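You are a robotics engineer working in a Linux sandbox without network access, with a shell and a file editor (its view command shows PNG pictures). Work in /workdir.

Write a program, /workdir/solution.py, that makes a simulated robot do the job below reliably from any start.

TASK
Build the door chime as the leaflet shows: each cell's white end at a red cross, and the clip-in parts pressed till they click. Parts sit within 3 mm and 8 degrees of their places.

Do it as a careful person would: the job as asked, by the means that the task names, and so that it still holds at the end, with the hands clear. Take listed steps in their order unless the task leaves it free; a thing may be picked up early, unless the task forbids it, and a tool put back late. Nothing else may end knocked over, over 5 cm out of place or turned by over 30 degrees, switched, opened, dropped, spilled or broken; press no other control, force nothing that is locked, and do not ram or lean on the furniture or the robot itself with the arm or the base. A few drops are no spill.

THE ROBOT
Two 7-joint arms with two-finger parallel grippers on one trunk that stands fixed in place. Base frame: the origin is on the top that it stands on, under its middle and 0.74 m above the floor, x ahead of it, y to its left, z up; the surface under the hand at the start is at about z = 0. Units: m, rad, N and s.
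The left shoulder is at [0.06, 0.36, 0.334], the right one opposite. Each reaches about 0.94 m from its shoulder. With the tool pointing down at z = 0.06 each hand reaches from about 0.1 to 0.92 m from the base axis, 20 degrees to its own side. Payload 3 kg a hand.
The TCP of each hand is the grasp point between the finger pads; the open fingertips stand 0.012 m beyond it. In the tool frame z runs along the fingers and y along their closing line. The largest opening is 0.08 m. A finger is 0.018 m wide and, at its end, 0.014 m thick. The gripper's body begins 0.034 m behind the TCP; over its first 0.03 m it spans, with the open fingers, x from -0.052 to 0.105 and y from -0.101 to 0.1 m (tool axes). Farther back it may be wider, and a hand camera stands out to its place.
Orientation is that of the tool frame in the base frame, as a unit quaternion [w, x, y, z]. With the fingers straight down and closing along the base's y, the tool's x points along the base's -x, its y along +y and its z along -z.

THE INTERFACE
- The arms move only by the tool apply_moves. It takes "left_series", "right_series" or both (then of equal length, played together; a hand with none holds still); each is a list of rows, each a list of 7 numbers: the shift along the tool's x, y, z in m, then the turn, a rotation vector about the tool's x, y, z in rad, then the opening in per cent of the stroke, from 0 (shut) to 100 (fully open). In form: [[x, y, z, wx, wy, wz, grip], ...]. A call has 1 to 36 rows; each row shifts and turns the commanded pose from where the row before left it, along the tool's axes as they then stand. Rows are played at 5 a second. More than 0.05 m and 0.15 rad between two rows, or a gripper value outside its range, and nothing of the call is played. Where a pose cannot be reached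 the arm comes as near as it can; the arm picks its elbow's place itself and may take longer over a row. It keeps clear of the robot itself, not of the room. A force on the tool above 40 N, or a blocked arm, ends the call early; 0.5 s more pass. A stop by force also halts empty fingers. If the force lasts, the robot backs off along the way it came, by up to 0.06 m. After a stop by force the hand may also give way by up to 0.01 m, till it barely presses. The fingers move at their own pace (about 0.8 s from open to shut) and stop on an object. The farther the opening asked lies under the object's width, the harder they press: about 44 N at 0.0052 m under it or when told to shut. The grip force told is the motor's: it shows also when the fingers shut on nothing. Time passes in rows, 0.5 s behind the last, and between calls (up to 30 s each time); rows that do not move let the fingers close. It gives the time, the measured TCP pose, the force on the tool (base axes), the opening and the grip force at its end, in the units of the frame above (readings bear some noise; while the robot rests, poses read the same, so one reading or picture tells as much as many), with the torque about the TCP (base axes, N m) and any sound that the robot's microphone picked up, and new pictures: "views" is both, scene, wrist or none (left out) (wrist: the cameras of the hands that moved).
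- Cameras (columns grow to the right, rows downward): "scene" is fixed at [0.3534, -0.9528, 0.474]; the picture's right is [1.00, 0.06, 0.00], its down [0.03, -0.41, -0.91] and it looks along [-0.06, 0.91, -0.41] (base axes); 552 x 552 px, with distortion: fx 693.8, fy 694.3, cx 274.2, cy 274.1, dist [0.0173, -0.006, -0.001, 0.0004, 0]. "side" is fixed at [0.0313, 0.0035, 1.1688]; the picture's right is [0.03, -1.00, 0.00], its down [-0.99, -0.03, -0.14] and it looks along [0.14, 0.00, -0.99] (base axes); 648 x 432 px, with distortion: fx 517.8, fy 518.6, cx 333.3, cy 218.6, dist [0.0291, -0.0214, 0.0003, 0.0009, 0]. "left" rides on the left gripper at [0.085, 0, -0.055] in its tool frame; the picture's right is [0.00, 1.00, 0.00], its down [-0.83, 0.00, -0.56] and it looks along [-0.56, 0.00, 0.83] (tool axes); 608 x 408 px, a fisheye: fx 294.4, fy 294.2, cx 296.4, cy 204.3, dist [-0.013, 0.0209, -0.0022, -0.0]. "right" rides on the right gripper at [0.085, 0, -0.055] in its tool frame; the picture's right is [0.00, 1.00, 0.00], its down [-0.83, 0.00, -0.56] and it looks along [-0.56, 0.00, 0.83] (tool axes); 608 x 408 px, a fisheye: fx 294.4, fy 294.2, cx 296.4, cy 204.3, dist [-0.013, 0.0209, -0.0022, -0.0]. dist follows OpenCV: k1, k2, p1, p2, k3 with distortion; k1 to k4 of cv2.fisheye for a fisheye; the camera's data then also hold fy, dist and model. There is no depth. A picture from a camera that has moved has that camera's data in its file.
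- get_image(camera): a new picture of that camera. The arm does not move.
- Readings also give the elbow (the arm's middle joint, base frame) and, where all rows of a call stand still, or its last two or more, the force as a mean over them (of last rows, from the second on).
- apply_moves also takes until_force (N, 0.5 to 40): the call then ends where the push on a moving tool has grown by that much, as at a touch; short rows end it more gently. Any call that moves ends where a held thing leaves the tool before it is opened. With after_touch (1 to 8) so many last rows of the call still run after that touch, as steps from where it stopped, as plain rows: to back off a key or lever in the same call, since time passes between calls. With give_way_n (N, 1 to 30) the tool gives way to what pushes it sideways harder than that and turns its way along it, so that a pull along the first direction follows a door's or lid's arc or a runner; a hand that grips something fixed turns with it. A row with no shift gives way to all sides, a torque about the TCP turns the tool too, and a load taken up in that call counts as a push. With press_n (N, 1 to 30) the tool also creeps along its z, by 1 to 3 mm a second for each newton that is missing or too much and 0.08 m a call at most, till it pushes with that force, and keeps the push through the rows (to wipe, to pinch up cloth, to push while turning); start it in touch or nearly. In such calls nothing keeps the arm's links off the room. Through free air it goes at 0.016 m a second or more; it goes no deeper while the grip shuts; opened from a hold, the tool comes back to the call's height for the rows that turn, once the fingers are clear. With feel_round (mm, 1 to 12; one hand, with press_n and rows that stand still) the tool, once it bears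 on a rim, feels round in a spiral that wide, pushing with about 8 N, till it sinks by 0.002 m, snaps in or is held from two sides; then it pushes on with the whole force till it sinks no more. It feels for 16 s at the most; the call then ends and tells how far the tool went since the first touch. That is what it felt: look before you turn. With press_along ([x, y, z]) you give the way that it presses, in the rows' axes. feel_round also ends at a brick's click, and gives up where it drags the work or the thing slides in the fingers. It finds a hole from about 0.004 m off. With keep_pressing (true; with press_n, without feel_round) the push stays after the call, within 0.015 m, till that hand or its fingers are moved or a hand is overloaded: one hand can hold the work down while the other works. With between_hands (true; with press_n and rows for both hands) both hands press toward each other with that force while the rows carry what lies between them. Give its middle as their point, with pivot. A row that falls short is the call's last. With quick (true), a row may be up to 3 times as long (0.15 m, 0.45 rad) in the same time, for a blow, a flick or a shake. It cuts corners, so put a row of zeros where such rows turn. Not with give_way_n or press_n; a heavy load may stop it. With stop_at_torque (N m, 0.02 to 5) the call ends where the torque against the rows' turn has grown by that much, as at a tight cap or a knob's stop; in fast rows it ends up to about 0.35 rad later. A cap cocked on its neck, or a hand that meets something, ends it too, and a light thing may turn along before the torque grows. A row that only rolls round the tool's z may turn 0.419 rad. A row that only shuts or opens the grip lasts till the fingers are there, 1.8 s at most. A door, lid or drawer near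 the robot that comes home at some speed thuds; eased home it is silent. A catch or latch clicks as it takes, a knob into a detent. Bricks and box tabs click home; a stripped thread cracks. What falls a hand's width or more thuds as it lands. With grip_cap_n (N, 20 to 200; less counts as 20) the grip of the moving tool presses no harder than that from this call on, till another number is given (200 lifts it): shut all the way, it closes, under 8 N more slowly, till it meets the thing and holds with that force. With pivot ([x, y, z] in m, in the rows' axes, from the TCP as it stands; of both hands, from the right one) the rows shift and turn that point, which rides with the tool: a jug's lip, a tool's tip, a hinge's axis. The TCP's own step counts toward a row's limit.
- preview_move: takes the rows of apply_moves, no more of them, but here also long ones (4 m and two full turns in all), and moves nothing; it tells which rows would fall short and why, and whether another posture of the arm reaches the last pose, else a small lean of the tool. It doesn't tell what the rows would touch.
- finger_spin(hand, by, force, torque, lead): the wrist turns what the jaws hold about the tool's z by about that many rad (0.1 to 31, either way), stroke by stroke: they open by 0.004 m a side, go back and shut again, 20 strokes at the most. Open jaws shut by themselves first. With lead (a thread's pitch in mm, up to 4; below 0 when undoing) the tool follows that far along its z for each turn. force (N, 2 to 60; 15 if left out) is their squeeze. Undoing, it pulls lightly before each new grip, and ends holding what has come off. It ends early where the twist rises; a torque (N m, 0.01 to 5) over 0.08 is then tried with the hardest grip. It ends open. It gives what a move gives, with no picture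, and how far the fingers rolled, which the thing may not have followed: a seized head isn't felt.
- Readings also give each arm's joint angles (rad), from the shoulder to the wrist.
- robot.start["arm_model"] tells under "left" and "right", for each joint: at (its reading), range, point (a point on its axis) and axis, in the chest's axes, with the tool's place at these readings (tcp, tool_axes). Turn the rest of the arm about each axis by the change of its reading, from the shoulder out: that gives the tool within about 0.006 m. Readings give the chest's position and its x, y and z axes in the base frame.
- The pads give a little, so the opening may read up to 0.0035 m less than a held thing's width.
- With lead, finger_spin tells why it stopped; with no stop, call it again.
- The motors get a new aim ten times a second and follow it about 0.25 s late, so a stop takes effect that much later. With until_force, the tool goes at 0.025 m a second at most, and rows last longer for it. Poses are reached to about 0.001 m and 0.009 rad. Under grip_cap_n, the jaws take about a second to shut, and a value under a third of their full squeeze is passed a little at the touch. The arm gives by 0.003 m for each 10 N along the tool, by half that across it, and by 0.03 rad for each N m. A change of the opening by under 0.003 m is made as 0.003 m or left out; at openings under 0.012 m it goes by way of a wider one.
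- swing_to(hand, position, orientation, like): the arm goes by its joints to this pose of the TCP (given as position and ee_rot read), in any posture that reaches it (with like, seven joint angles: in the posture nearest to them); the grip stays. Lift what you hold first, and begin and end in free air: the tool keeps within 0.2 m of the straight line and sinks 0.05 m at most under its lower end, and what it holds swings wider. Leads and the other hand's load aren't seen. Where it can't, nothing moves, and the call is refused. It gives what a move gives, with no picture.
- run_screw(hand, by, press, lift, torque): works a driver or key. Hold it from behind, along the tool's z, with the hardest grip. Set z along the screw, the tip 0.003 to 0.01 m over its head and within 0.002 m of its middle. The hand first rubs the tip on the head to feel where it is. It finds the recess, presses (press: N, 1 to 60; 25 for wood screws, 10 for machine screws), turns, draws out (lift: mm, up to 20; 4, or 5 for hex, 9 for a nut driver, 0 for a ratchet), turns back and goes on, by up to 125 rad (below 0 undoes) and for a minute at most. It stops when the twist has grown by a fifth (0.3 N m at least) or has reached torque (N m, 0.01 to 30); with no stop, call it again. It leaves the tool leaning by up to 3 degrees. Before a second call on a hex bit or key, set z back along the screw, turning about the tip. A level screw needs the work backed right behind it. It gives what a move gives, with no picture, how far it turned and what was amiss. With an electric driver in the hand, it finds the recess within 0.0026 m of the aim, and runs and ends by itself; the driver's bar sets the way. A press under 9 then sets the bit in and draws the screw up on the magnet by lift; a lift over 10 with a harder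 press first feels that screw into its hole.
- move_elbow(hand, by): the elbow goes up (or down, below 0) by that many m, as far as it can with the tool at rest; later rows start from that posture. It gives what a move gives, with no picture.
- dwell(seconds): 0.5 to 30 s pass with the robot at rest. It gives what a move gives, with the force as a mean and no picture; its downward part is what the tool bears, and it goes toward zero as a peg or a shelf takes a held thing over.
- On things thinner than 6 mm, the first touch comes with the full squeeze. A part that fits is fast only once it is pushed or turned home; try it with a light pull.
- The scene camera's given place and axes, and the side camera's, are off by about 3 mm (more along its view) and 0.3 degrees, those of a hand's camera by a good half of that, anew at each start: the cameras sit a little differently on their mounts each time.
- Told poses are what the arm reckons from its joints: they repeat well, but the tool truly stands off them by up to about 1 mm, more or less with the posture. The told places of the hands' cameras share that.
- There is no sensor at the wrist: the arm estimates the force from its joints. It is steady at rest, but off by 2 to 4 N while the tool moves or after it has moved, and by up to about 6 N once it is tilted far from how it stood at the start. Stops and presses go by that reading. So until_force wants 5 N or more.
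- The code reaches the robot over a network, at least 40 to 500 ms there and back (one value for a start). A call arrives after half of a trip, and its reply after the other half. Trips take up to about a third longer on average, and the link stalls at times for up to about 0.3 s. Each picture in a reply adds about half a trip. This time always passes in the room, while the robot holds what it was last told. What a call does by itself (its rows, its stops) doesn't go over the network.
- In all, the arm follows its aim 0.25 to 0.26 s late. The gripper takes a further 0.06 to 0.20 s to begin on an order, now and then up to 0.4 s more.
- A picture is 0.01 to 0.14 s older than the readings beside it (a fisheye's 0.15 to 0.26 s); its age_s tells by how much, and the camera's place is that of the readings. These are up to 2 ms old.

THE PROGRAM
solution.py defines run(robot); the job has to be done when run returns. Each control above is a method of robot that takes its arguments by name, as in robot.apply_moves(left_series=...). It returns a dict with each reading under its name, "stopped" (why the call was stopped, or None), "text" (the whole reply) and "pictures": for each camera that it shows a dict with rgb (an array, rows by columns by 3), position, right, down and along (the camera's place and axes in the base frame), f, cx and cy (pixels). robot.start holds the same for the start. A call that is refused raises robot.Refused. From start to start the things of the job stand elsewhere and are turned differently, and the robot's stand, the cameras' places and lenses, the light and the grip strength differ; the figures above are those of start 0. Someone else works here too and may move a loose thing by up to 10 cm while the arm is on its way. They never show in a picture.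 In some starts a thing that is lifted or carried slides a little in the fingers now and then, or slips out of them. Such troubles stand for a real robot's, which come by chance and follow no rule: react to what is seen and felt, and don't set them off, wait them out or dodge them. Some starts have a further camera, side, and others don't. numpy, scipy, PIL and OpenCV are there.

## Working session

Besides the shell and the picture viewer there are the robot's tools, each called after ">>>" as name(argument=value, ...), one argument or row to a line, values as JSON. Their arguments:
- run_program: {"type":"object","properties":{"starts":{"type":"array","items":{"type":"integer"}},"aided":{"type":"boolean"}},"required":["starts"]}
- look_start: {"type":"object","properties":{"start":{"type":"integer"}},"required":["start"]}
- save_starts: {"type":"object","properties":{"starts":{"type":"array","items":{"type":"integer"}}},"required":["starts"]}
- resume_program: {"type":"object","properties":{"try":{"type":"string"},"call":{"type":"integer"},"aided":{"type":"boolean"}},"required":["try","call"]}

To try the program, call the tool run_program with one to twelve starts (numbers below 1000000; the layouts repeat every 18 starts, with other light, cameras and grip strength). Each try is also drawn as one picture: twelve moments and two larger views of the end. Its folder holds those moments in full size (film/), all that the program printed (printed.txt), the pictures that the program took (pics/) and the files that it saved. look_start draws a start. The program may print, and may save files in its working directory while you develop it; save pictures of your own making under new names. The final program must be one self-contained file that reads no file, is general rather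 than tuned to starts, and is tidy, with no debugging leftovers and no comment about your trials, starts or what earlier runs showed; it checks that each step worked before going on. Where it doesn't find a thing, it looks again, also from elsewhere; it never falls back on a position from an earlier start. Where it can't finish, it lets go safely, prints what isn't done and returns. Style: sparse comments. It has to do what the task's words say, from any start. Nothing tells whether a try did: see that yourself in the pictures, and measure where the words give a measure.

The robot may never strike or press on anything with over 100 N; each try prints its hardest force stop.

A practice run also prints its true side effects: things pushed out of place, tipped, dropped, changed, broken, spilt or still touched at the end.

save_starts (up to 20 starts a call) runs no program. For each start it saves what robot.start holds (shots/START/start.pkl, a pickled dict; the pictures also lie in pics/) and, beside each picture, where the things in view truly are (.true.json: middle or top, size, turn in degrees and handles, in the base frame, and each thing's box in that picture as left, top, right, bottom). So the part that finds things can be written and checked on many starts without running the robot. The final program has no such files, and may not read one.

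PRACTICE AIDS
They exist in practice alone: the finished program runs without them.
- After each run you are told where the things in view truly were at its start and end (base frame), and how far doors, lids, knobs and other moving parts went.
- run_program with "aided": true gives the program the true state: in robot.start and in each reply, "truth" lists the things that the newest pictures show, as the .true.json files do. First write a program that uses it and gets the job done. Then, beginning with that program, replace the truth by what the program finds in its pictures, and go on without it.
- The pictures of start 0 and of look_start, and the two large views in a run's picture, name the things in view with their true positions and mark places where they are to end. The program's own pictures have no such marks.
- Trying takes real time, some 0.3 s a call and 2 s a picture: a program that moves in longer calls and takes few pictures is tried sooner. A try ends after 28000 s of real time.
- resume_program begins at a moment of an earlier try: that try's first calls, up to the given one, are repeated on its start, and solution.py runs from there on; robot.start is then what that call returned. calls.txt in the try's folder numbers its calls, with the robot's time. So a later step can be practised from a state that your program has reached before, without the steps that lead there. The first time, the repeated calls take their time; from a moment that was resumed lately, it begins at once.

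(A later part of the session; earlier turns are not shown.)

```bash
cd /workdir; sed -i 's/np.array(\[joint\["range"\] for joint in model\["joints"\]\]).T/np.transpose(model["range"])/' src/d_arm.py; cat > t1.py <<'E'
from dev import *
import re,time
st=pickle.load(open('shots/3/start.pkl','rb'))
ch={s:Chain(s,st['arm_model'][s]) for s in('left','right')}
c=ch['right']; rng=np.random.default_rng(0)
for i in range(5):
    q=rng.uniform(c.low,c.high); T=c.links(q)[7]; t=time.time(); Q=c.postures(T); t=time.time()-t
    print(len(Q),np.abs(c.links(Q)[:,7]-T).max() if len(Q) else 0,np.abs(Q-q).max(1).min() if len(Q) else 0,t)
for run in ('003','006'):
  prev={s:ch[s].angles(st[s+'_joint angles']) for s in ch}
  for l in open(f'runs/{run}_start3/printed.txt'):
    m=re.match(r'move (\w+) \[(.*?)\] err mm \[(.*?)\].* q (\[.*?\])',l)
    if not m: continue
    c=ch[m[1]]; q1=c.angles(eval(m[4])); q=prev[m[1]][None]; A=c.links(q)[0,7]; B=c.links(q1)[7]; d=step_between(A,B)
    for t in np.linspace(0,1,40): q=c.follow(q,nudged(A,d*t))
    print(m[1][0],B[:3,3],'act',q1,'act-sim',q1-q[0]); prev[m[1]]=q1
E
python t1.py | cut -c1-170 | head -120
```

```text
60 6.38378239159465e-16 0.006079433174821958 0.006342887878417969
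174 1.5543122344752192e-15 0.031008079690389767 0.0007483959197998047
9 4.440892098500626e-16 0.0036439147614149014 0.0007970333099365234
149 7.91033905045424e-16 0.037681992423868715 0.0006115436553955078
115 7.91033905045424e-16 0.04925279269039029 0.0006310939788818359
r [ 0.4  -0.1   0.35] act [ 0.39 -0.39  0.24 -2.42  0.1   2.04  0.58] act-sim [-0.01 -0.01  0.01 -0.01 -0.    0.01  0.  ]
r [0.58 0.05 0.29] act [ 0.39  0.26  0.33 -1.98 -0.73  2.52  1.24] act-sim [-0.04 -0.5   0.08 -0.92 -0.88  1.14  0.6 ]
r [ 0.74 -0.1   0.28] act [ 0.14  0.43  0.26 -1.78 -0.58  2.63  0.8 ] act-sim [-0.06 -0.77 -0.25 -1.41 -0.31  1.61  0.28]
r [0.74 0.   0.28] act [ 0.32  0.57  0.24 -1.55 -0.64  2.49  0.93] act-sim [ 24.5   13.78   1.23 -79.71  37.46 -24.68  25.34]
r [0.75 0.1  0.28] act [ 0.48  0.77  0.23 -1.21 -0.64  2.31  0.97] act-sim [ 79.45 -51.81 -65.36 -79.77 -78.01  72.54 -80.75]
r [0.74 0.18 0.28] act [ 0.67  1.17  0.21 -0.5  -0.58  2.01  0.88] act-sim [-104.14  -16.14  -28.68  -68.9    12.38  -48.63   36.5 ]
r [0.7  0.2  0.21] act [ 0.55  1.    0.41 -1.   -0.89  2.2   1.18] act-sim [ 61.65  35.62  42.65  53.42 -14.68  66.3  -39.13]
r [0.69 0.1  0.21] act [ 0.36  0.74  0.39 -1.48 -0.91  2.44  1.23] act-sim [  -9.61   77.83  -37.33   55.54 -111.15  -17.21   13.1 ]
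r [ 0.69 -0.    0.21] act [ 0.17  0.56  0.4  -1.77 -0.94  2.59  1.22] act-sim [-0.11 -0.47  0.03 -0.96 -0.88  1.25  0.66]
r [ 0.69 -0.1   0.21] act [ 0.03  0.44  0.37 -1.97 -0.93  2.74  1.12] act-sim [-0.29 -0.93  0.13 -1.84 -0.89  1.74  0.72]
r [ 0.64 -0.1   0.14] act [ 0.12  0.47  0.26 -2.07 -1.22  2.85  1.45] act-sim [ 0.1  -0.42 -0.25 -0.78 -1.06  1.24  0.95]
r [0.65 0.   0.14] act [ 0.25  0.58  0.31 -1.89 -1.11  2.69  1.46] act-sim [ 0.   -0.48 -0.13 -0.94 -1.    1.19  0.86]
r [0.65 0.1  0.14] act [ 0.4   0.73  0.35 -1.63 -1.04  2.52  1.44] act-sim [-0.16 -0.77  0.04 -1.55 -1.01  1.38  0.77]
r [0.64 0.16 0.14] act [ 0.47  0.85  0.38 -1.44 -1.03  2.42  1.42] act-sim [ 0.07 -0.16 -0.05 -0.38 -0.96  0.82  0.67]
r [0.4  0.02 0.25] act [-0.01 -0.02  0.85 -2.32  0.02  2.32  0.83] act-sim [-1.06 -2.07  0.6  -3.69  0.33  1.6   0.14]
r [0.38 0.02 0.17] act [-0.04  0.46  0.82 -2.08  0.09  1.97  0.74] act-sim [-0.12  0.34 -0.02  0.41  1.42 -0.61 -1.32]
r [ 0.33 -0.05  0.06] act [-0.08  0.53  0.74 -2.36  0.02  2.29  0.68] act-sim [ 0.1   0.05 -0.27  0.27  1.92 -0.03 -1.83]
r [0.33 0.02 0.06] act [ 0.08  0.64  0.72 -2.19 -0.    2.25  0.79] act-sim [-25.33  15.89  23.61  31.76 -21.11  19.71   0.12]
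r [0.34 0.09 0.06] act [ 0.22  0.75  0.7  -2.   -0.01  2.21  0.87] act-sim [-4.43  1.25  4.28  0.29  1.21 -0.59 -1.42]
r [ 0.42 -0.05  0.06] act [-0.03  0.65  0.64 -2.09 -0.06  2.12  0.64] act-sim [-0.97  0.27  0.87  0.32  1.81 -0.7  -1.91]
r [0.43 0.02 0.06] act [ 0.09  0.75  0.63 -1.93 -0.06  2.08  0.73] act-sim [-4.18  1.21  4.11  0.37  1.51 -0.77 -1.64]
r [0.42 0.09 0.06] act [ 0.22  0.87  0.64 -1.72 -0.08  2.02  0.83] act-sim [-3.33  1.49  3.23  0.41  1.53 -0.4  -1.4 ]
r [ 0.31 -0.18  0.07] act [-0.05  0.04  0.63 -2.99 -0.16  3.02  0.74] act-sim [-0.61  0.01  0.56  0.   -0.14 -0.01  0.09]
r [ 0.47 -0.24  0.07] act [-0.23  0.26  0.44 -2.62 -0.38  2.84  0.56] act-sim [-0.03  0.    0.02 -0.   -0.04  0.01  0.03]
r [ 0.38 -0.36  0.07] act [-0.53  0.05  0.47 -2.95 -0.18  2.99  0.13] act-sim [ 0.01 -0.   -0.01  0.    0.01 -0.01 -0.01]
r [ 0.38 -0.42  0.07] act [-0.64  0.07  0.41 -2.94 -0.15  2.99 -0.08] act-sim [ 0.01 -0.   -0.01  0.    0.01 -0.01 -0.  ]
r [ 0.29 -0.28  0.07] act [ 2.37  0.76 -1.46 -3.03  1.57  2.39 -0.61] act-sim [ 2.48  0.84 -2.14  0.11  0.91 -0.66 -0.52]
r [ 0.29 -0.28  0.07] act [ 2.38  0.81 -1.46 -3.03  1.57  2.34 -0.61] act-sim [ 0.01  0.05  0.01 -0.    0.02 -0.04 -0.  ]
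l [0.45 0.3  0.25] act [-0.1  -0.35 -0.06 -2.67 -0.03  2.33 -0.13] act-sim [ 0.   -0.01 -0.   -0.01  0.    0.02 -0.  ]
l [0.45 0.3  0.07] act [-0.09  0.18 -0.06 -2.73  0.04  2.89 -0.18] act-sim [ 0.01  0.   -0.01  0.01 -0.01 -0.03  0.01]
l [0.39 0.31 0.07] act [-0.08  0.07 -0.06 -2.92  0.03  2.99 -0.17] act-sim [-0.    0.    0.   -0.    0.01  0.01 -0.  ]
l [0.27 0.24 0.07] act [-2.54  0.76  1.46 -3.04 -1.57  2.39  0.45] act-sim [-2.11  0.85  1.63  0.14 -1.3  -0.7   0.78]
l [0.49 0.18 0.07] act [-1.74  0.97  1.23 -2.38 -1.32  2.2   0.45] act-sim [ 0.01 -0.    0.    0.01  0.02 -0.02 -0.01]
l [0.49 0.09 0.07] act [-1.81  1.    1.2  -2.25 -1.29  2.19  0.24] act-sim [-0.    0.    0.   -0.   -0.    0.01  0.  ]
l [0.5  0.01 0.07] act [-1.8   1.06  1.17 -2.07 -1.25  2.14  0.07] act-sim [-0.    0.    0.   -0.   -0.    0.01  0.  ]
l [0.45 0.45 0.3 ] act [ 0.08 -0.41  0.14 -2.58  0.07  2.17  0.17] act-sim [ 0.  0. -0.  0. -0. -0.  0.]
r [ 0.4  -0.05  0.25] act [ 0.44 -0.16  0.3  -2.47  0.06  2.32  0.69] act-sim [-0.01 -0.    0.01 -0.   -0.    0.01  0.  ]
r [0.35 0.02 0.15] act [ 0.49  0.1   0.39 -2.52  0.65  2.65  1.35] act-sim [ 0.08  0.01 -0.11  0.03  1.52 -0.07 -1.39]
r [0.35 0.02 0.15] act [ 0.46  0.22  0.39 -2.3   0.23  2.26  0.68] act-sim [-1.15 -0.29  1.01 -0.32  3.4  -1.45 -3.56]
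r [0.35 0.02 0.15] act [ 0.5   0.29  0.45 -2.2  -0.18  2.1   0.02] act-sim [ 0.07  0.17 -0.04  0.33  0.68 -0.61 -0.61]
r [0.34 0.02 0.15] act [ 0.5   0.21  0.52 -2.33 -0.55  2.26 -0.67] act-sim [ 0.05  0.11  0.04  0.21  0.32 -0.45 -0.28]
r [0.34 0.11 0.07] act [ 0.61  0.54  0.47 -2.1  -0.67  2.32 -0.51] act-sim [ 0.03  0.06  0.04  0.15  0.32 -0.31 -0.28]
r [0.34 0.04 0.07] act [ 0.52  0.4   0.47 -2.32 -0.69  2.45 -0.55] act-sim [-0.07  0.06  0.14  0.12  0.32 -0.32 -0.28]
r [ 0.33 -0.04  0.07] act [ 0.42  0.26  0.43 -2.55 -0.72  2.58 -0.6 ] act-sim [-0.09  0.03  0.2   0.08  0.46 -0.31 -0.38]
r [0.35 0.11 0.07] act [ 0.62  0.58  0.44 -2.01 -0.48  2.24 -0.18] act-sim [-0.05  0.11  0.11  0.22  0.43 -0.44 -0.4 ]
r [0.34 0.04 0.07] act [ 0.53  0.44  0.44 -2.25 -0.48  2.37 -0.23] act-sim [-0.17  0.09  0.23  0.18  0.45 -0.44 -0.42]
r [ 0.35 -0.04  0.07] act [ 0.43  0.29  0.42 -2.47 -0.5   2.49 -0.29] act-sim [-0.2   0.06  0.3   0.14  0.61 -0.42 -0.54]
r [ 0.34 -0.04  0.11] act [ 0.4   0.18  0.47 -2.49 -0.39  2.42 -0.38] act-sim [-0.16  0.08  0.25  0.18  0.47 -0.45 -0.41]
r [0.36 0.09 0.11] act [ 0.56  0.43  0.37 -2.12  0.08  2.37  0.86] act-sim [-0.15  0.08  0.11  0.17  0.81 -0.31 -0.75]
r [0.36 0.09 0.07] act [ 0.58  0.51  0.35 -2.12  0.05  2.43  0.86] act-sim [-0.42  0.09  0.39  0.17  0.68 -0.36 -0.69]
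r [0.36 0.02 0.07] act [ 0.48  0.4   0.36 -2.32  0.09  2.51  0.74] act-sim [-0.62  0.06  0.59  0.17  0.75 -0.42 -0.78]
r [ 0.36 -0.06  0.07] act [ 0.38  0.28  0.35 -2.5   0.14  2.56  0.6 ] act-sim [-0.84  0.02  0.84  0.17  0.92 -0.5  -0.93]
r [0.35 0.02 0.1 ] act [ 0.63  0.25  0.28 -2.48 -0.14  2.71  1.02] act-sim [-0.42  0.01  0.38  0.01 -0.19 -0.02  0.13]
r [0.33 0.05 0.04] act [ 0.99  0.44 -0.04 -2.42 -0.61  2.92  1.54] act-sim [ 0.4  -0.05 -0.39 -0.09 -0.56  0.24  0.6 ]
r [0.33 0.05 0.1 ] act [ 0.67  0.28  0.3  -2.43 -0.19  2.69  1.13] act-sim [ 0.07 -0.01 -0.07 -0.    0.04  0.01 -0.02]
r [ 0.35 -0.06  0.08] act [ 1.91  0.44 -1.15 -2.68 -1.18  3.23  2.05] act-sim [ 1.62  0.15 -1.55 -0.24 -1.42  0.86  1.55]
r [ 0.33 -0.06  0.06] act [ 2.    0.58 -1.17 -2.71 -1.11  3.34  2.09] act-sim [ 3.1   1.56 -3.04 -0.32 -2.36  1.58  2.23]
r [ 0.35 -0.06  0.1 ] act [ 0.94  0.1  -0.13 -2.69  0.03  2.79  0.78] act-sim [-1.34  8.2   1.49 -0.12 -4.5   7.68 -7.19]
r [ 0.35 -0.06  0.1 ] act [-0.01  0.18  0.88 -2.67  1.45  3.   -2.15] act-sim [-0.66 -0.04  0.82 -0.22  1.09  0.7  -1.01]
r [ 0.34 -0.09  0.06] act [-0.02  0.34  0.82 -2.61  1.76  3.07 -2.58] act-sim [-0.32  0.03  0.47 -0.12  1.53  0.65 -1.47]
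r [ 0.35 -0.06  0.15] act [ 0.53 -0.05  0.28 -2.69  0.03  2.64  0.78] act-sim [ 1.12 -2.8  -1.61 -0.05  2.36  2.11 -0.6 ]
r [ 0.34 -0.18  0.05] act [ 0.35  0.22  0.13 -2.65  0.28  2.46  0.23] act-sim [ 0.06  0.05 -0.05  0.1   2.55 -0.39 -2.48]
r [ 0.34 -0.18  0.11] act [ 0.35  0.03  0.13 -2.68  0.26  2.3   0.26] act-sim [-0.01 -0.11 -0.52  0.29 -0.93 -1.32  0.48]
r [ 0.31 -0.15  0.11] act [ 0.5   0.02  0.28 -2.7  -0.35  2.32 -0.33] act-sim [ 1.1   0.32 -1.43  0.37 -0.88 -1.01  0.46]
r [ 0.31 -0.15  0.05] act [ 0.49  0.21  0.25 -2.67 -0.51  2.45 -0.19] act-sim [ 1.55  1.04 -1.63  0.28  0.32 -1.25 -0.65]
r [ 0.32 -0.15  0.11] act [ 0.48  0.01  0.29 -2.71 -0.35  2.32 -0.33] act-sim [ 40.14  19.33   7.03  -4.87  40.93 -13.12   6.13]
r [ 0.5  -0.2   0.11] act [ 0.24  0.36  0.06 -2.17  0.13  2.11  0.22] act-sim [ 2.19  0.71 -2.19  0.51  0.68 -1.24 -0.74]
r [ 0.5  -0.2   0.06] act [ 0.25  0.46  0.06 -2.16  0.12  2.19  0.22] act-sim [-0.33  0.06  0.4   0.17  2.25 -0.95 -2.21]
r [ 0.5  -0.2   0.11] act [ 0.25  0.36  0.06 -2.17  0.12  2.1   0.23] act-sim [-0.97  0.03  0.93  0.53  0.47 -1.23 -0.56]
r [ 0.46 -0.2   0.11] act [ 0.42  0.11 -0.07 -2.71 -0.35  2.98  0.69] act-sim [ 0.39 -0.06 -0.4  -0.21 -0.37  0.49  0.34]
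r [ 0.46 -0.2   0.08] act [ 0.44  0.19 -0.1  -2.7  -0.39  3.04  0.72] act-sim [ 0.35 -0.04 -0.37 -0.18 -0.38  0.46  0.36]
r [ 0.46 -0.2   0.11] act [ 0.4   0.1  -0.05 -2.71 -0.32  2.97  0.66] act-sim [ 0.58 -0.08 -0.58 -0.2  -0.26  0.46  0.26]
r [ 0.48 -0.16  0.11] act [ 0.38  0.29  0.15 -2.31 -0.48  2.24 -0.51] act-sim [ 0.09  0.09  0.13  0.22  1.14 -0.78 -1.  ]
r [ 0.48 -0.16  0.06] act [ 0.39  0.39  0.13 -2.3  -0.53  2.33 -0.44] act-sim [ 0.06  0.05  0.14  0.14  1.37 -0.68 -1.25]
r [ 0.48 -0.17  0.11] act [ 0.38  0.28  0.15 -2.32 -0.48  2.25 -0.5 ] act-sim [-0.99 -0.2   1.22  0.07  1.48 -1.15 -1.56]
r [ 0.47 -0.21  0.11] act [ 0.01  0.13  0.35 -2.64  0.36  2.83 -1.39] act-sim [ 0.13 -0.06 -0.1  -0.15  0.4   0.33 -0.35]
r [ 0.47 -0.21  0.08] act [ 0.01  0.21  0.34 -2.64  0.36  2.91 -1.4 ] act-sim [-0.11 -0.03  0.13 -0.14  0.34  0.34 -0.32]
r [ 0.47 -0.21  0.11] act [ 0.01  0.12  0.35 -2.65  0.36  2.83 -1.39] act-sim [-0.24 -0.04  0.25 -0.15  0.29  0.33 -0.27]
r [ 0.41 -0.36  0.11] act [-0.04  0.09  0.04 -2.59 -0.01  2.24  0.01] act-sim [-0.51  0.03  0.46  0.05 -3.01 -0.91  2.96]
r [ 0.41 -0.36  0.05] act [-0.04  0.25  0.04 -2.57 -0.02  2.39  0.01] act-sim [-0.   -0.12 -0.01  0.43 -0.04 -1.43  0.04]
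r [ 0.41 -0.36  0.11] act [-0.04  0.09  0.04 -2.59 -0.01  2.25  0.01] act-sim [ 0.1   0.03 -0.12  0.5  -0.04 -1.34  0.03]
r [ 0.36 -0.36  0.11] act [ 2.08  0.61 -1.66 -2.97  1.5   2.6  -0.99] act-sim [ 2.02  0.75 -1.6  -0.06  1.51  0.   -0.99]
r [ 0.36 -0.36  0.07] act [ 1.8   0.57 -1.35 -2.91  1.72  2.67 -1.17] act-sim [ 0.15  0.11  0.05 -0.07  0.8   0.17 -0.53]
r [ 0.36 -0.36  0.11] act [ 2.09  0.56 -1.67 -2.97  1.47  2.67 -0.97] act-sim [ 0.17  0.04  0.03 -0.12  0.64  0.28 -0.39]
r [ 0.38 -0.33  0.11] act [ 2.03  0.72 -1.48 -2.82  0.63  2.48 -1.51] act-sim [-0.8   0.75  1.15  0.34  0.42 -1.15 -0.1 ]
r [ 0.38 -0.33  0.05] act [ 1.74  0.7  -1.14 -2.78  0.74  2.65 -1.53] act-sim [-0.68  1.35  1.09  0.22  0.11 -1.38  0.45]
r [ 0.38 -0.33  0.11] act [ 2.03  0.69 -1.49 -2.83  0.61  2.5  -1.5 ] act-sim [ 1.12  0.67 -0.76  0.33  0.48 -1.1  -0.15]
r [ 0.38 -0.37  0.11] act [ 2.16  0.26 -2.06 -2.93  0.97  2.66 -2.21] act-sim [ 2.65  0.38 -2.55 -0.05  0.87  0.07 -0.72]
r [ 0.37 -0.37  0.08] act [ 2.01 -0.04 -1.98 -2.94  0.73  2.94 -2.08] act-sim [ 0.64 -0.17 -0.67 -0.07  0.39  0.23 -0.41]
r [ 0.37 -0.37  0.11] act [ 2.12  0.27 -2.02 -2.92  0.99  2.65 -2.23] act-sim [-0.16  0.1   0.22 -0.05  0.74  0.06 -0.62]
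r [ 0.41 -0.42  0.11] act [ 1.3   0.66 -1.36 -2.52  0.66  2.05 -0.67] act-sim [-1.07  0.73  1.09  0.13 -1.96 -1.09  2.05]
r [ 0.41 -0.42  0.06] act [ 1.13  0.73 -1.15 -2.5   0.77  2.14 -0.71] act-sim [-3.32 -1.91  3.79  0.14  0.29  3.3   2.  ]
r [ 0.41 -0.42  0.11] act [ 1.3   0.66 -1.36 -2.52  0.66  2.05 -0.66] act-sim [ 0.89  0.61 -0.94  0.17 -1.76 -1.05  1.76]
r [ 0.37 -0.42  0.11] act [ 1.9   0.37 -1.77 -2.96  1.34  2.8  -1.15] act-sim [-14.71   0.11   2.59  -0.1    1.88  12.83  -1.34]
r [ 0.37 -0.42  0.08] act [ 1.37  0.23 -1.24 -2.88  1.57  2.96 -1.38] act-sim [-0.06 -0.11  0.18 -0.05  0.89  0.36 -0.74]
r [ 0.37 -0.42  0.11] act [ 1.93  0.34 -1.8  -2.96  1.32  2.83 -1.13] act-sim [ 0.05  0.09  0.14 -0.09  0.91  0.27 -0.67]
r [ 0.38 -0.39  0.11] act [ 1.86  0.61 -1.51 -2.88  0.49  2.65 -1.57] act-sim [-0.01  0.22  0.1   0.01 -1.66 -0.2   1.6 ]
r [ 0.38 -0.39  0.06] act [ 1.52  0.6  -1.13 -2.84  0.56  2.82 -1.55] act-sim [-0.8   1.07  1.29  0.22  0.25 -1.08  0.35]
r [ 0.38 -0.39  0.11] act [ 1.87  0.61 -1.52 -2.88  0.48  2.65 -1.56] act-sim [ 0.77  0.43 -0.14  0.24  1.07 -1.01 -0.5 ]
r [ 0.38 -0.43  0.11] act [ 2.01  0.18 -2.16 -2.89  0.78  2.68 -2.28] act-sim [-1.53  0.08  1.63 -0.05  0.98  0.09 -0.81]
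r [ 0.38 -0.43  0.08] act [ 1.92 -0.02 -2.12 -2.91  0.6   2.87 -2.17] act-sim [ 0.25  0.07 -0.16 -0.07  0.9   0.18 -0.78]
r [ 0.45 -0.4   0.25] act [ 1.92  0.74 -2.04 -2.62  0.76  2.07 -0.68] act-sim [-0.18  0.16  0.16  0.03  0.18 -0.13 -0.14]
l [0.42 0.31 0.07] act [-0.08  0.24 -0.04 -2.54 -0.06  2.34 -0.06] act-sim [-0.13 -0.09  0.26  0.45  0.25 -1.42 -0.15]
l [0.39 0.31 0.08] act [-0.11  0.03 -0.04 -2.93  0.01  2.96 -0.15] act-sim [ 0.8  -0.01 -0.77 -0.01  0.14  0.02 -0.1 ]
l [0.39 0.31 0.11] act [-0.11 -0.11 -0.04 -2.94 -0.01  2.84 -0.14] act-sim [ 0.   -0.   -0.   -0.    0.    0.01 -0.  ]
l [0.39 0.28 0.11] act [-0.19  0.   -0.15 -2.74  0.59  2.42  0.54] act-sim [-0.41 -0.01  0.14  0.   -1.82 -0.67  1.63]
l [0.39 0.28 0.07] act [-0.18  0.15 -0.13 -2.71  0.72  2.5   0.41] act-sim [-1.92  0.88  1.83  0.27  0.03 -1.4   0.16]
l [0.39 0.31 0.08] act [ 0.01  0.02 -0.16 -2.93 -0.01  2.95  1.26] act-sim [-1.53 -0.54  1.22 -0.12 -1.25  0.39  0.85]
l [0.39 0.31 0.11] act [-0.   -0.11 -0.17 -2.94 -0.07  2.83  1.3 ] act-sim [ 0.   -0.   -0.01 -0.   -0.01  0.01  0.01]
l [0.51 0.31 0.11] act [ 0.03  0.32 -0.14 -2.24  0.    2.12 -0.12] act-sim [-0.44 -0.03  0.7   0.4   1.15 -1.44 -1.03]
l [0.51 0.31 0.08] act [ 0.03  0.39 -0.13 -2.24  0.01  2.19 -0.11] act-sim [ 0.2   0.06 -0.1   0.52  0.26 -1.33 -0.17]
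l [0.47 0.31 0.09] act [ 0.    0.16 -0.12 -2.67  0.06  2.83 -0.18] act-sim [ 0.33 -0.37 -0.37 -0.61 -2.85 -0.91  2.88]
l [0.48 0.3  0.11] act [ 0.01  0.09 -0.13 -2.67  0.03  2.76 -0.16] act-sim [-0.   -0.    0.   -0.01  0.    0.02 -0.  ]
l [0.48 0.27 0.11] act [-0.1   0.19 -0.2  -2.47  0.61  2.35  0.6 ] act-sim [-0.    0.01 -0.27  0.06 -1.47 -0.79  1.31]
l [0.48 0.27 0.08] act [-0.11  0.28 -0.18 -2.45  0.68  2.4   0.53] act-sim [-0.33 -0.01  0.09  0.04 -1.54 -0.64  1.35]
```

```bash
cd /workdir; sed -i 's/np.cross(here\[:, :3, :3\], tool\[:3, :3\], axis=1).sum(2)/np.cross(here[:, :3, :3], tool[None, :3, :3], axis=1).sum(2)/' src/d_arm.py; sed -i "s/    print(m\[1\]\[0\],B\[:3,3\],'act',q1,'act-sim',q1-q\[0\]); prev/    e=np.abs(q1-q[0]).max(); n=n+1 if 'n' in dir() else 0\n    if e>0.06: print(n,m[1][0],B[:3,3],'act',q1,'act-sim',q1-q[0],'slack',round(c.slack(q[0]),2))\n    prev/" t1.py; python t1.py | cut -c1-170 | tail -n +6
```

```text
6 r [0.7  0.2  0.21] act [ 0.55  1.    0.41 -1.   -0.89  2.2   1.18] act-sim [-0.12  0.03  0.22  0.02 -0.21 -0.06  0.06] slack 0.76
26 r [ 0.29 -0.28  0.07] act [ 2.37  0.76 -1.46 -3.03  1.57  2.39 -0.61] act-sim [ 2.47  0.84 -2.13  0.11  0.88 -0.67 -0.51] slack -0.1
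31 l [0.27 0.24 0.07] act [-2.54  0.76  1.46 -3.04 -1.57  2.39  0.45] act-sim [-2.11  0.85  1.62  0.14 -1.32 -0.7   0.79] slack -0.14
55 r [ 0.35 -0.06  0.08] act [ 1.91  0.44 -1.15 -2.68 -1.18  3.23  2.05] act-sim [ 0.93  0.25 -0.9  -0.06  0.4   0.32 -0.23] slack -0.21
58 r [ 0.35 -0.06  0.1 ] act [-0.01  0.18  0.88 -2.67  1.45  3.   -2.15] act-sim [ 0.08 -0.02 -0.08  0.    0.02 -0.02 -0.01] slack 0.36
81 r [ 0.36 -0.36  0.11] act [ 2.08  0.61 -1.66 -2.97  1.5   2.6  -0.99] act-sim [ 2.06  0.78 -1.66  0.15  1.43 -0.52 -0.94] slack -0.08
```

```bash
cd /workdir; cat > build.sh <<'E'
#!/bin/bash
# build.sh [extra files]: joins the sources (and an experiment) into solution.py
cat src/*.py "$@" > solution.py; python -m py_compile solution.py && wc -l solution.py
E
chmod +x build.sh; mkdir -p exp; cat > exp/e1.py <<'E'


def quat(R):
    return np.roll(Rotation.from_matrix(R).as_quat(), 1).tolist()


def run(robot):
    np.set_printoptions(precision=3, suppress=True, linewidth=170)
    c = Chain('left', robot.start['arm_model']['left'])
    q0 = c.angles(robot.start['left_joint angles']); t0 = 0
    rng = np.random.default_rng(1)
    tests = [((0.4, 0.4, 0.25), 0, 0, 0.0), ((0.4, 0.4, 0.25), 0, 0, 0.8), ((0.4, 0.4, 0.25), 0, 0, -0.8), ((0.4, 0.4, 0.25), 170, 0, 3.0), ((0.4, 0.4, 0.25), -100, 0, -1.9),
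             ((0.15, 0.1, 0.25), 0, -40, 0), ((0.2, 0.62, 0.25), 60, -40, 0), ((0.4, 0.2, 0.25), 0, 50, 0), ((0.4, 0.2, 0.25), 180, 50, 3), ((0.4, 0.2, 0.25), 180, -30, 3),((0.4, 0.2, 0.26), 180, -30, 3)]
    for p, yaw, pitch, q7 in tests:
        T = frame(p, rot(yaw * DEG * EZ) @ rot(pitch * DEG * EY) @ DOWN)
        Q = c.postures(T); Q = Q[c.slack(Q) > 0.1]; Q = Q[np.abs(Q[:, 0]) < 2.0]
        if not len(Q): print('none', p); continue
        q = Q[np.argmin(np.abs(Q[:, 6] - q7) * 5 + np.abs(Q - q0).sum(1) * 0.3)]
        L = c.links(np.linspace(q0, q, 30))[:, 7, :3, 3]
        dev = np.linalg.norm(np.cross(L - L[0], unit(L[-1] - L[0])), axis=1).max()
        print('want', q, 'dq', np.abs(q - q0).max().round(2), 'dev', dev.round(3), 'sink', (min(L[0, 2], L[-1, 2]) - L[:, 2].min()).round(3), 'len', np.linalg.norm(np.diff(L, axis=0), axis=1).sum().round(2))
        try:
            r = robot.swing_to(hand='left', position=list(p), orientation=quat(T[:3, :3]), like=c.readings(q))
        except robot.Refused as e:
            print('refused', e); continue
        q1 = c.angles(r['left_joint angles'])
        print('  got-want', q1 - q, 'pos err', (np.array(r['left_position']) - p) * 1000, 'dt', r['clock'] - t0, r['stopped'], '|', r['text'][:200].split('\n')[0])
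        q0, t0 = q1, r['clock']
    print(r['text'])
E
./build.sh exp/e1.py
```

```text
413 solution.py
```

>>> run_program(
  starts=[3],
  aided=true,
)

```text
start 3: the program ran to its end; ended at 38 s after 10 calls; force stops 0; side effects: none; picture: runs/007_start3/film.png
truly, at the start (base frame, m): long tone bar middle [0.45, 0.305, 0.019], turned -90.0 degrees; short tone bar middle [0.5, 0.305, 0.019], turned -90.0 degrees; chime cell middle [0.472, -0.197, 0.017], turned 180.0 degrees; chime cell middle [0.472, -0.283, 0.017], turned 180.0 degrees; bar mount middle [0.127, 0.261, 0.008], turned -29.0 degrees; bar mount middle [0.491, 0.091, 0.008], turned -169.0 degrees; bar mount middle [0.253, 0.226, 0.008], turned 150.0 degrees; bar mount middle [0.491, 0.181, 0.008], turned 109.0 degrees; long resonator middle [0.516, 0.013, 0.01], turned 173.0 degrees; short resonator middle [0.387, 0.312, 0.01], turned 122.0 degrees; striker coil middle [0.379, -0.423, 0.012], turned -95.0 degrees; striker coil middle [0.295, -0.282, 0.012], turned 150.0 degrees; terminal block middle [0.376, -0.36, 0.007], turned -102.0 degrees; cell strap middle [0.309, -0.184, 0.006], turned -89.0 degrees; door chime leaflet middle [0.696, 0.052, 0.133], turned -90.0 degrees; chime back plate middle [0.345, 0.02, 0.022], turned -90.0 degrees
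truly, at the end (base frame, m): long tone bar middle [0.45, 0.305, 0.019], turned -90.0 degrees; short tone bar middle [0.5, 0.305, 0.019], turned -90.0 degrees; chime cell middle [0.472, -0.197, 0.017], turned 180.0 degrees; chime cell middle [0.472, -0.283, 0.017], turned 180.0 degrees; bar mount middle [0.127, 0.261, 0.008], turned -29.0 degrees; bar mount middle [0.491, 0.091, 0.008], turned -169.0 degrees; bar mount middle [0.253, 0.226, 0.008], turned 150.0 degrees; bar mount middle [0.491, 0.181, 0.008], turned 109.0 degrees; long resonator middle [0.516, 0.013, 0.01], turned 173.0 degrees; short resonator middle [0.387, 0.312, 0.01], turned 122.0 degrees; striker coil middle [0.379, -0.423, 0.012], turned -95.0 degrees; striker coil middle [0.295, -0.282, 0.012], turned 150.0 degrees; terminal block middle [0.376, -0.36, 0.007], turned -102.0 degrees; cell strap middle [0.309, -0.184, 0.006], turned -89.0 degrees; chime back plate middle [0.345, 0.02, 0.022], turned -90.0 degrees; door chime leaflet middle [0.696, 0.052, 0.133], turned -90.0 degrees
dt 3.4 None | clock: 5.8
want [ 1.949  1.479 -1.965 -2.702  1.174  1.491 -0.787] dq 2.38 dev 0.197 sink 0.115 len 0.43
  got-want [ 0.018 -0.036 -0.002 -0.    -0.019  0.033  0.019] pos err [ 0.   0.6 -0.1] dt 4.8999999999999995 None | clock: 10.7
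want [ 1.935  1.511 -1.963 -2.699  1.189  1.461  2.519] dq 3.29 dev 0.0 sink 0.0 len 0.0
  got-want [ 0.006 -0.005  0.    -0.003  0.     0.009  0.006] pos err [ 0.1  0.2 -0.1] dt 5.300000000000001 None | clock: 16.0
want [ 1.987  1.396 -1.972 -2.708  1.135  1.567  0.987] dq 1.54 dev 0.0 sink 0.0 len 0.0
  got-want [ 0.006 -0.017 -0.004 -0.001 -0.009  0.013  0.004] pos err [-0.1  0.5  0.4] dt 2.8999999999999986 None | clock: 18.9
none (0.15, 0.1, 0.25)
want [ 0.873 -0.662 -0.043 -2.927 -2.604  3.363  2.438] dq 3.73 dev 0.205 sink 0.194 len 0.82
  got-want [-0.054 -0.012 -0.013 -0.031  0.155  0.008 -0.206] pos err [-0.5  0.2  0.2] dt 5.800000000000001 None | clock: 24.7
want [ 1.64  -0.378 -1.876 -2.139 -0.434  1.333  0.019] dq 2.21 dev 0.263 sink 0.017 len 0.83
  got-want [-0.026 -0.03   0.035  0.003 -0.016 -0.012  0.025] pos err [0.  0.5 0.5] dt 4.5 None | clock: 29.2
want [-0.358 -0.537 -0.027 -2.937  1.879  2.848  0.987] dq 2.33 dev 0.083 sink 0.002 len 0.44
  got-want [ 0.004 -0.001 -0.006 -0.002 -0.006 -0.001  0.003] pos err [-0.4 -0.1 -0.3] dt 4.199999999999999 None | clock: 33.4
want [ 0.691 -0.205 -1.021 -2.373 -0.315  1.734  3.003] dq 2.19 dev 0.128 sink 0.005 len 0.3
  got-want [-0.091  0.02   0.086 -0.004  0.02   0.009 -0.025] pos err [-0.5 -0.4  0.1] dt 4.100000000000001 None | clock: 37.5
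want [ 0.65  -0.218 -0.974 -2.361 -0.315  1.707  3.003] dq 0.05 dev 0.0 sink 0.0 len 0.01
  got-want [-0.057  0.01   0.052 -0.002  0.011  0.006 -0.018] pos err [-0.1 -0.7  0.8] dt 0.8999999999999986 None | clock: 38.4
clock: 38.4
left_position: [0.3999, 0.1993, 0.2608]
left_ee_rot: [-0.001, 0.966, 0.002, -0.257]
left_ft_force: [0.6, -0.6, -0.8]
left_ft_torque: [0.13, -0.09, -0.51]
left_width: 0.08
left_grip_force: 0.0
left_joint angles: [-0.593, -0.208, 0.922, 2.363, 0.304, 1.429, -2.985]
left_elbow: [0.083, 0.2959, 0.6539]
right_position: [0.5759, -0.1809, 0.3405]
right_ee_rot: [0.0, 0.0, 1.0, -0.001]
right_ft_force: [-0.5, 0.5, 0.5]
right_ft_torque: [-0.1, -0.07, -0.11]
right_width: 0.08
right_grip_force: 0.1
right_joint angles: [0.255, -0.01, 0.08, 2.058, -0.002, 1.094, 0.335]
right_elbow: [0.135, -0.3338, 0.6511]
chest position: [0.0001, 0.0, 0.3339]
chest axes: [[1.0, 0.0, 0.0], [0.0, 1.0, 0.0], [0.0, 0.0, 1.0]]
```

```bash
cd /workdir; cat > t1.py <<'E'
from dev import *
def tri(obs):
    A=np.zeros((3,3));b=np.zeros(3)
    for v,p in obs:
        r=v.rays(np.array([p],float))[0]; M=np.eye(3)-np.outer(r,r); A+=M;b+=M@v.pose[:3,3]
    return np.linalg.solve(A,b)
V={f[:4]:View(pic(f'runs/006_start3/{f}'),.08,CAMERA) for f in os.listdir('runs/006_start3') if f.endswith('pkl')}
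if __name__=='__main__':
  ims=[draw(V[k],[],3,c,(300,200),0.6) for k,c in(('p034',(300,200)),('p035',(300,180)),('p036',(310,190)),('p037',(310,180)))]
  save('v/a.png',grid(ims,2))
E
python t1.py
```

```text
(no output)
```

View /workdir/v/a.png

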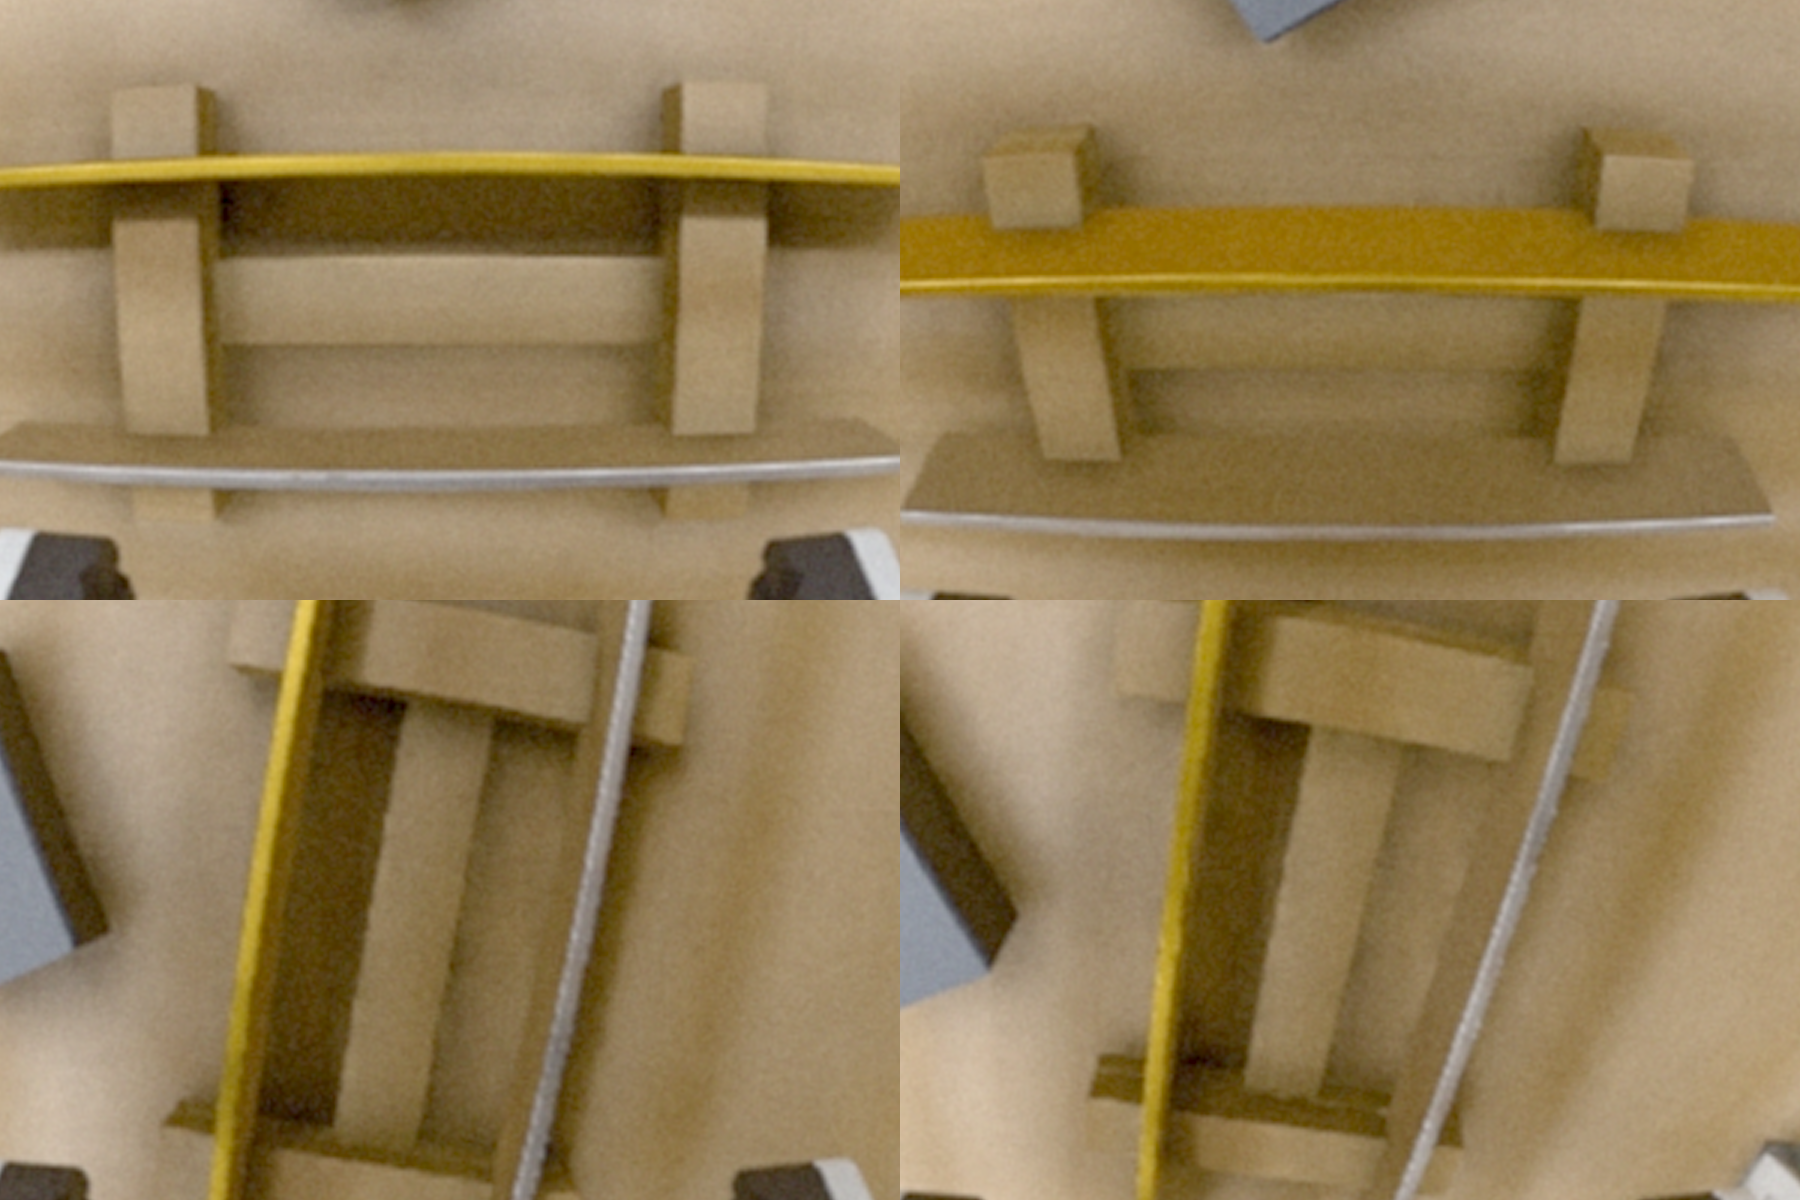

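```bash
cd /workdir; cat > t2.py <<'E'
from t1 import *
def a(x,y): return (V['p034'],(150+(x-1)/3,100+(y-1)/3))
def b(x,y): return (V['p035'],(150+(x-901)/3,80+(y-1)/3))
for n,o in dict(c1=[a(113,90),b(985,155)],c2=[a(196,85),b(1075,152)],c3=[a(682,84),b(1600,155)],c4=[a(766,87),b(1691,158)],c5=[a(127,433),b(1043,458)],c6=[a(756,433),b(1632,463)],foot=[a(215,92),b(1092,127)]).items(): print(n,tri(o)*1e3)
ims=[draw(V[k],[],4,c,(200,150),0.6) for k,c in(('p046',(235,90)),('p047',(295,110)),('p048',(170,75)),('p018',(280,195)),('p019',(290,200)),('p021',(300,190)))]
save('v/a.png',grid(ims,3))
E
python t2.py
```

```text
c1 [434.76 247.43  11.62]
c2 [434.88 263.44  12.36]
c3 [435.13 347.54  12.29]
c4 [434.81 363.6   11.78]
c5 [497.3  247.43  13.37]
c6 [497.61 363.71  13.98]
foot [434.98 263.24  -0.53]
```

View /workdir/v/a.png

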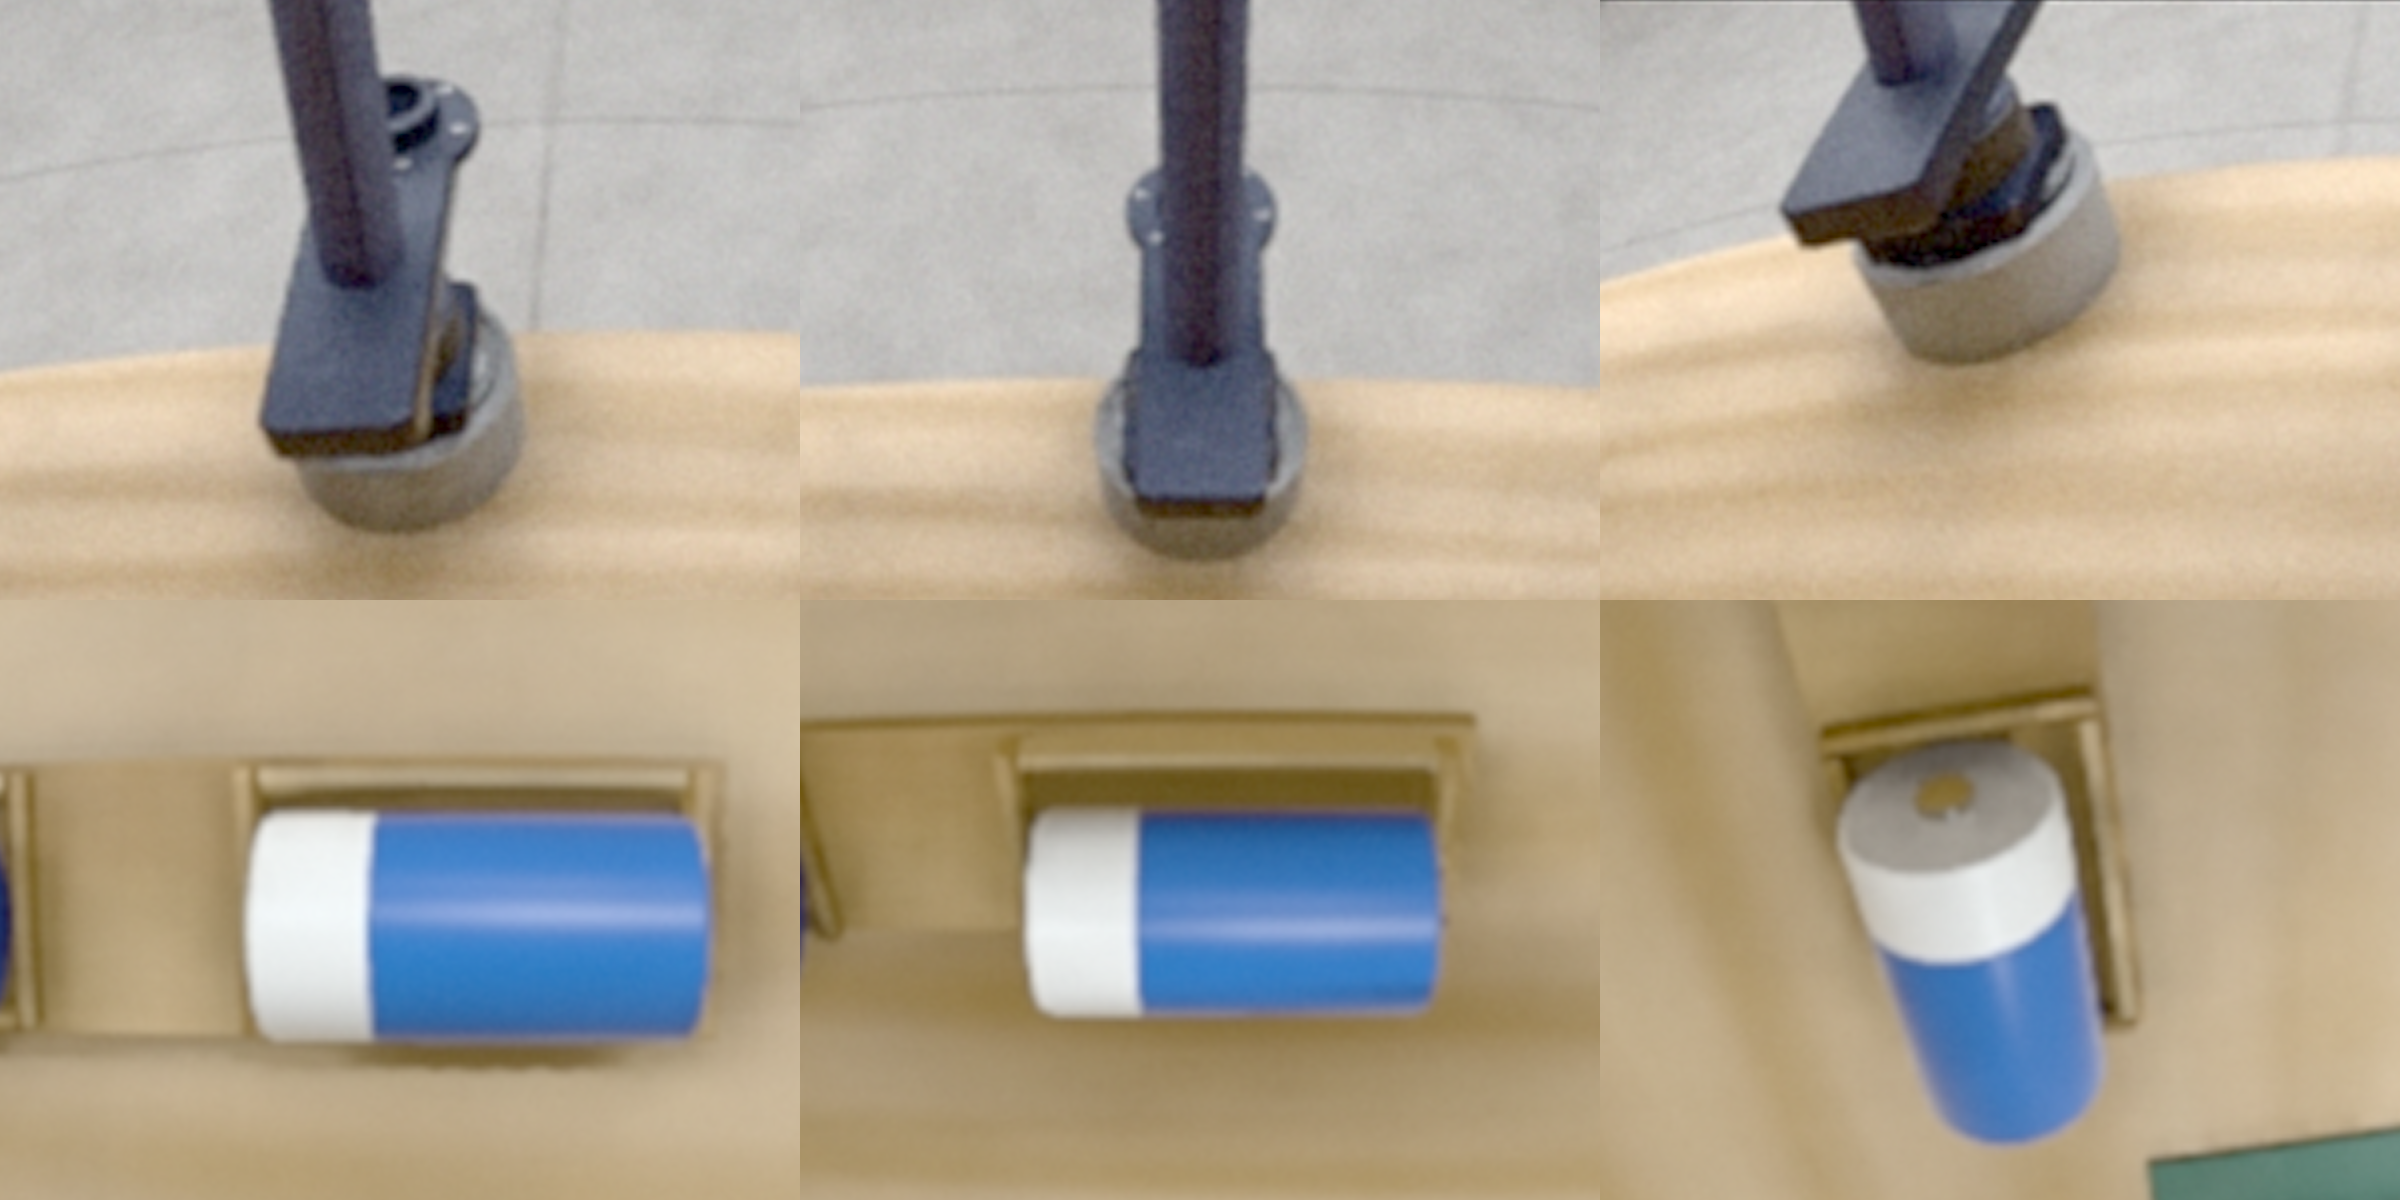

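```bash
cd /workdir; cat > t2.py <<'E'
from t1 import *
def a(x,y): return (V['p046'],(135+(x-1.5)/4,15+(y-1.5)/4))
def b(x,y): return (V['p047'],(195+(x-801.5)/4,35+(y-1.5)/4))
def c(x,y): return (V['p048'],(70+(x-1601.5)/4,0+(y-1.5)/4))
for n,o in dict(c1=[a(262,428),b(1138,497),c(1782,212)],c2=[a(410,420),b(1265,497),c(1912,185)],pole=[a(355,285),b(1200,363),c(1895,82)],foot=[a(400,531),b(1200,558),c(1990,360)]).items(): print(n,tri(o)*1e3)
def d(x,y): return (V['p018'],(180+(x-1.5)/4,120+(y-601.5)/4))
def e(x,y): return (V['p019'],(190+(x-801.5)/4,125+(y-601.5)/4))
def onz(o,z): 
    v,p=o; r=v.rays(np.array([p],float))[0]; return (v.pose[:3,3]+r*(z-v.pose[2,3])/r[2])*1e3
print(onz(e(1474,716),0),onz(d(724,762),0.004),tri([d(262,775),e(1020,762)])*1e3,tri([d(686,775),e(1435,765)])*1e3)
def f(x,y): return (V['p021'],(200+(x-1601.5)/4,115+(y-601.5)/4))
print(tri([d(240,770),e(1005,755),f(2095,705)])*1e3)
E
python t2.py
```

```text
c1 [ 66.47 -26.5  100.97]
c2 [ 66.88  23.23 101.38]
pole [  6.96  -2.78 105.63]
foot [ 34.57  -2.99 -15.37]
[ 451.88 -164.81    0.  ] [ 450.85 -165.32    4.  ] [ 452.85 -222.64    8.9 ] [ 452.54 -171.33   10.  ]
[ 452.75 -225.48    6.82]
```

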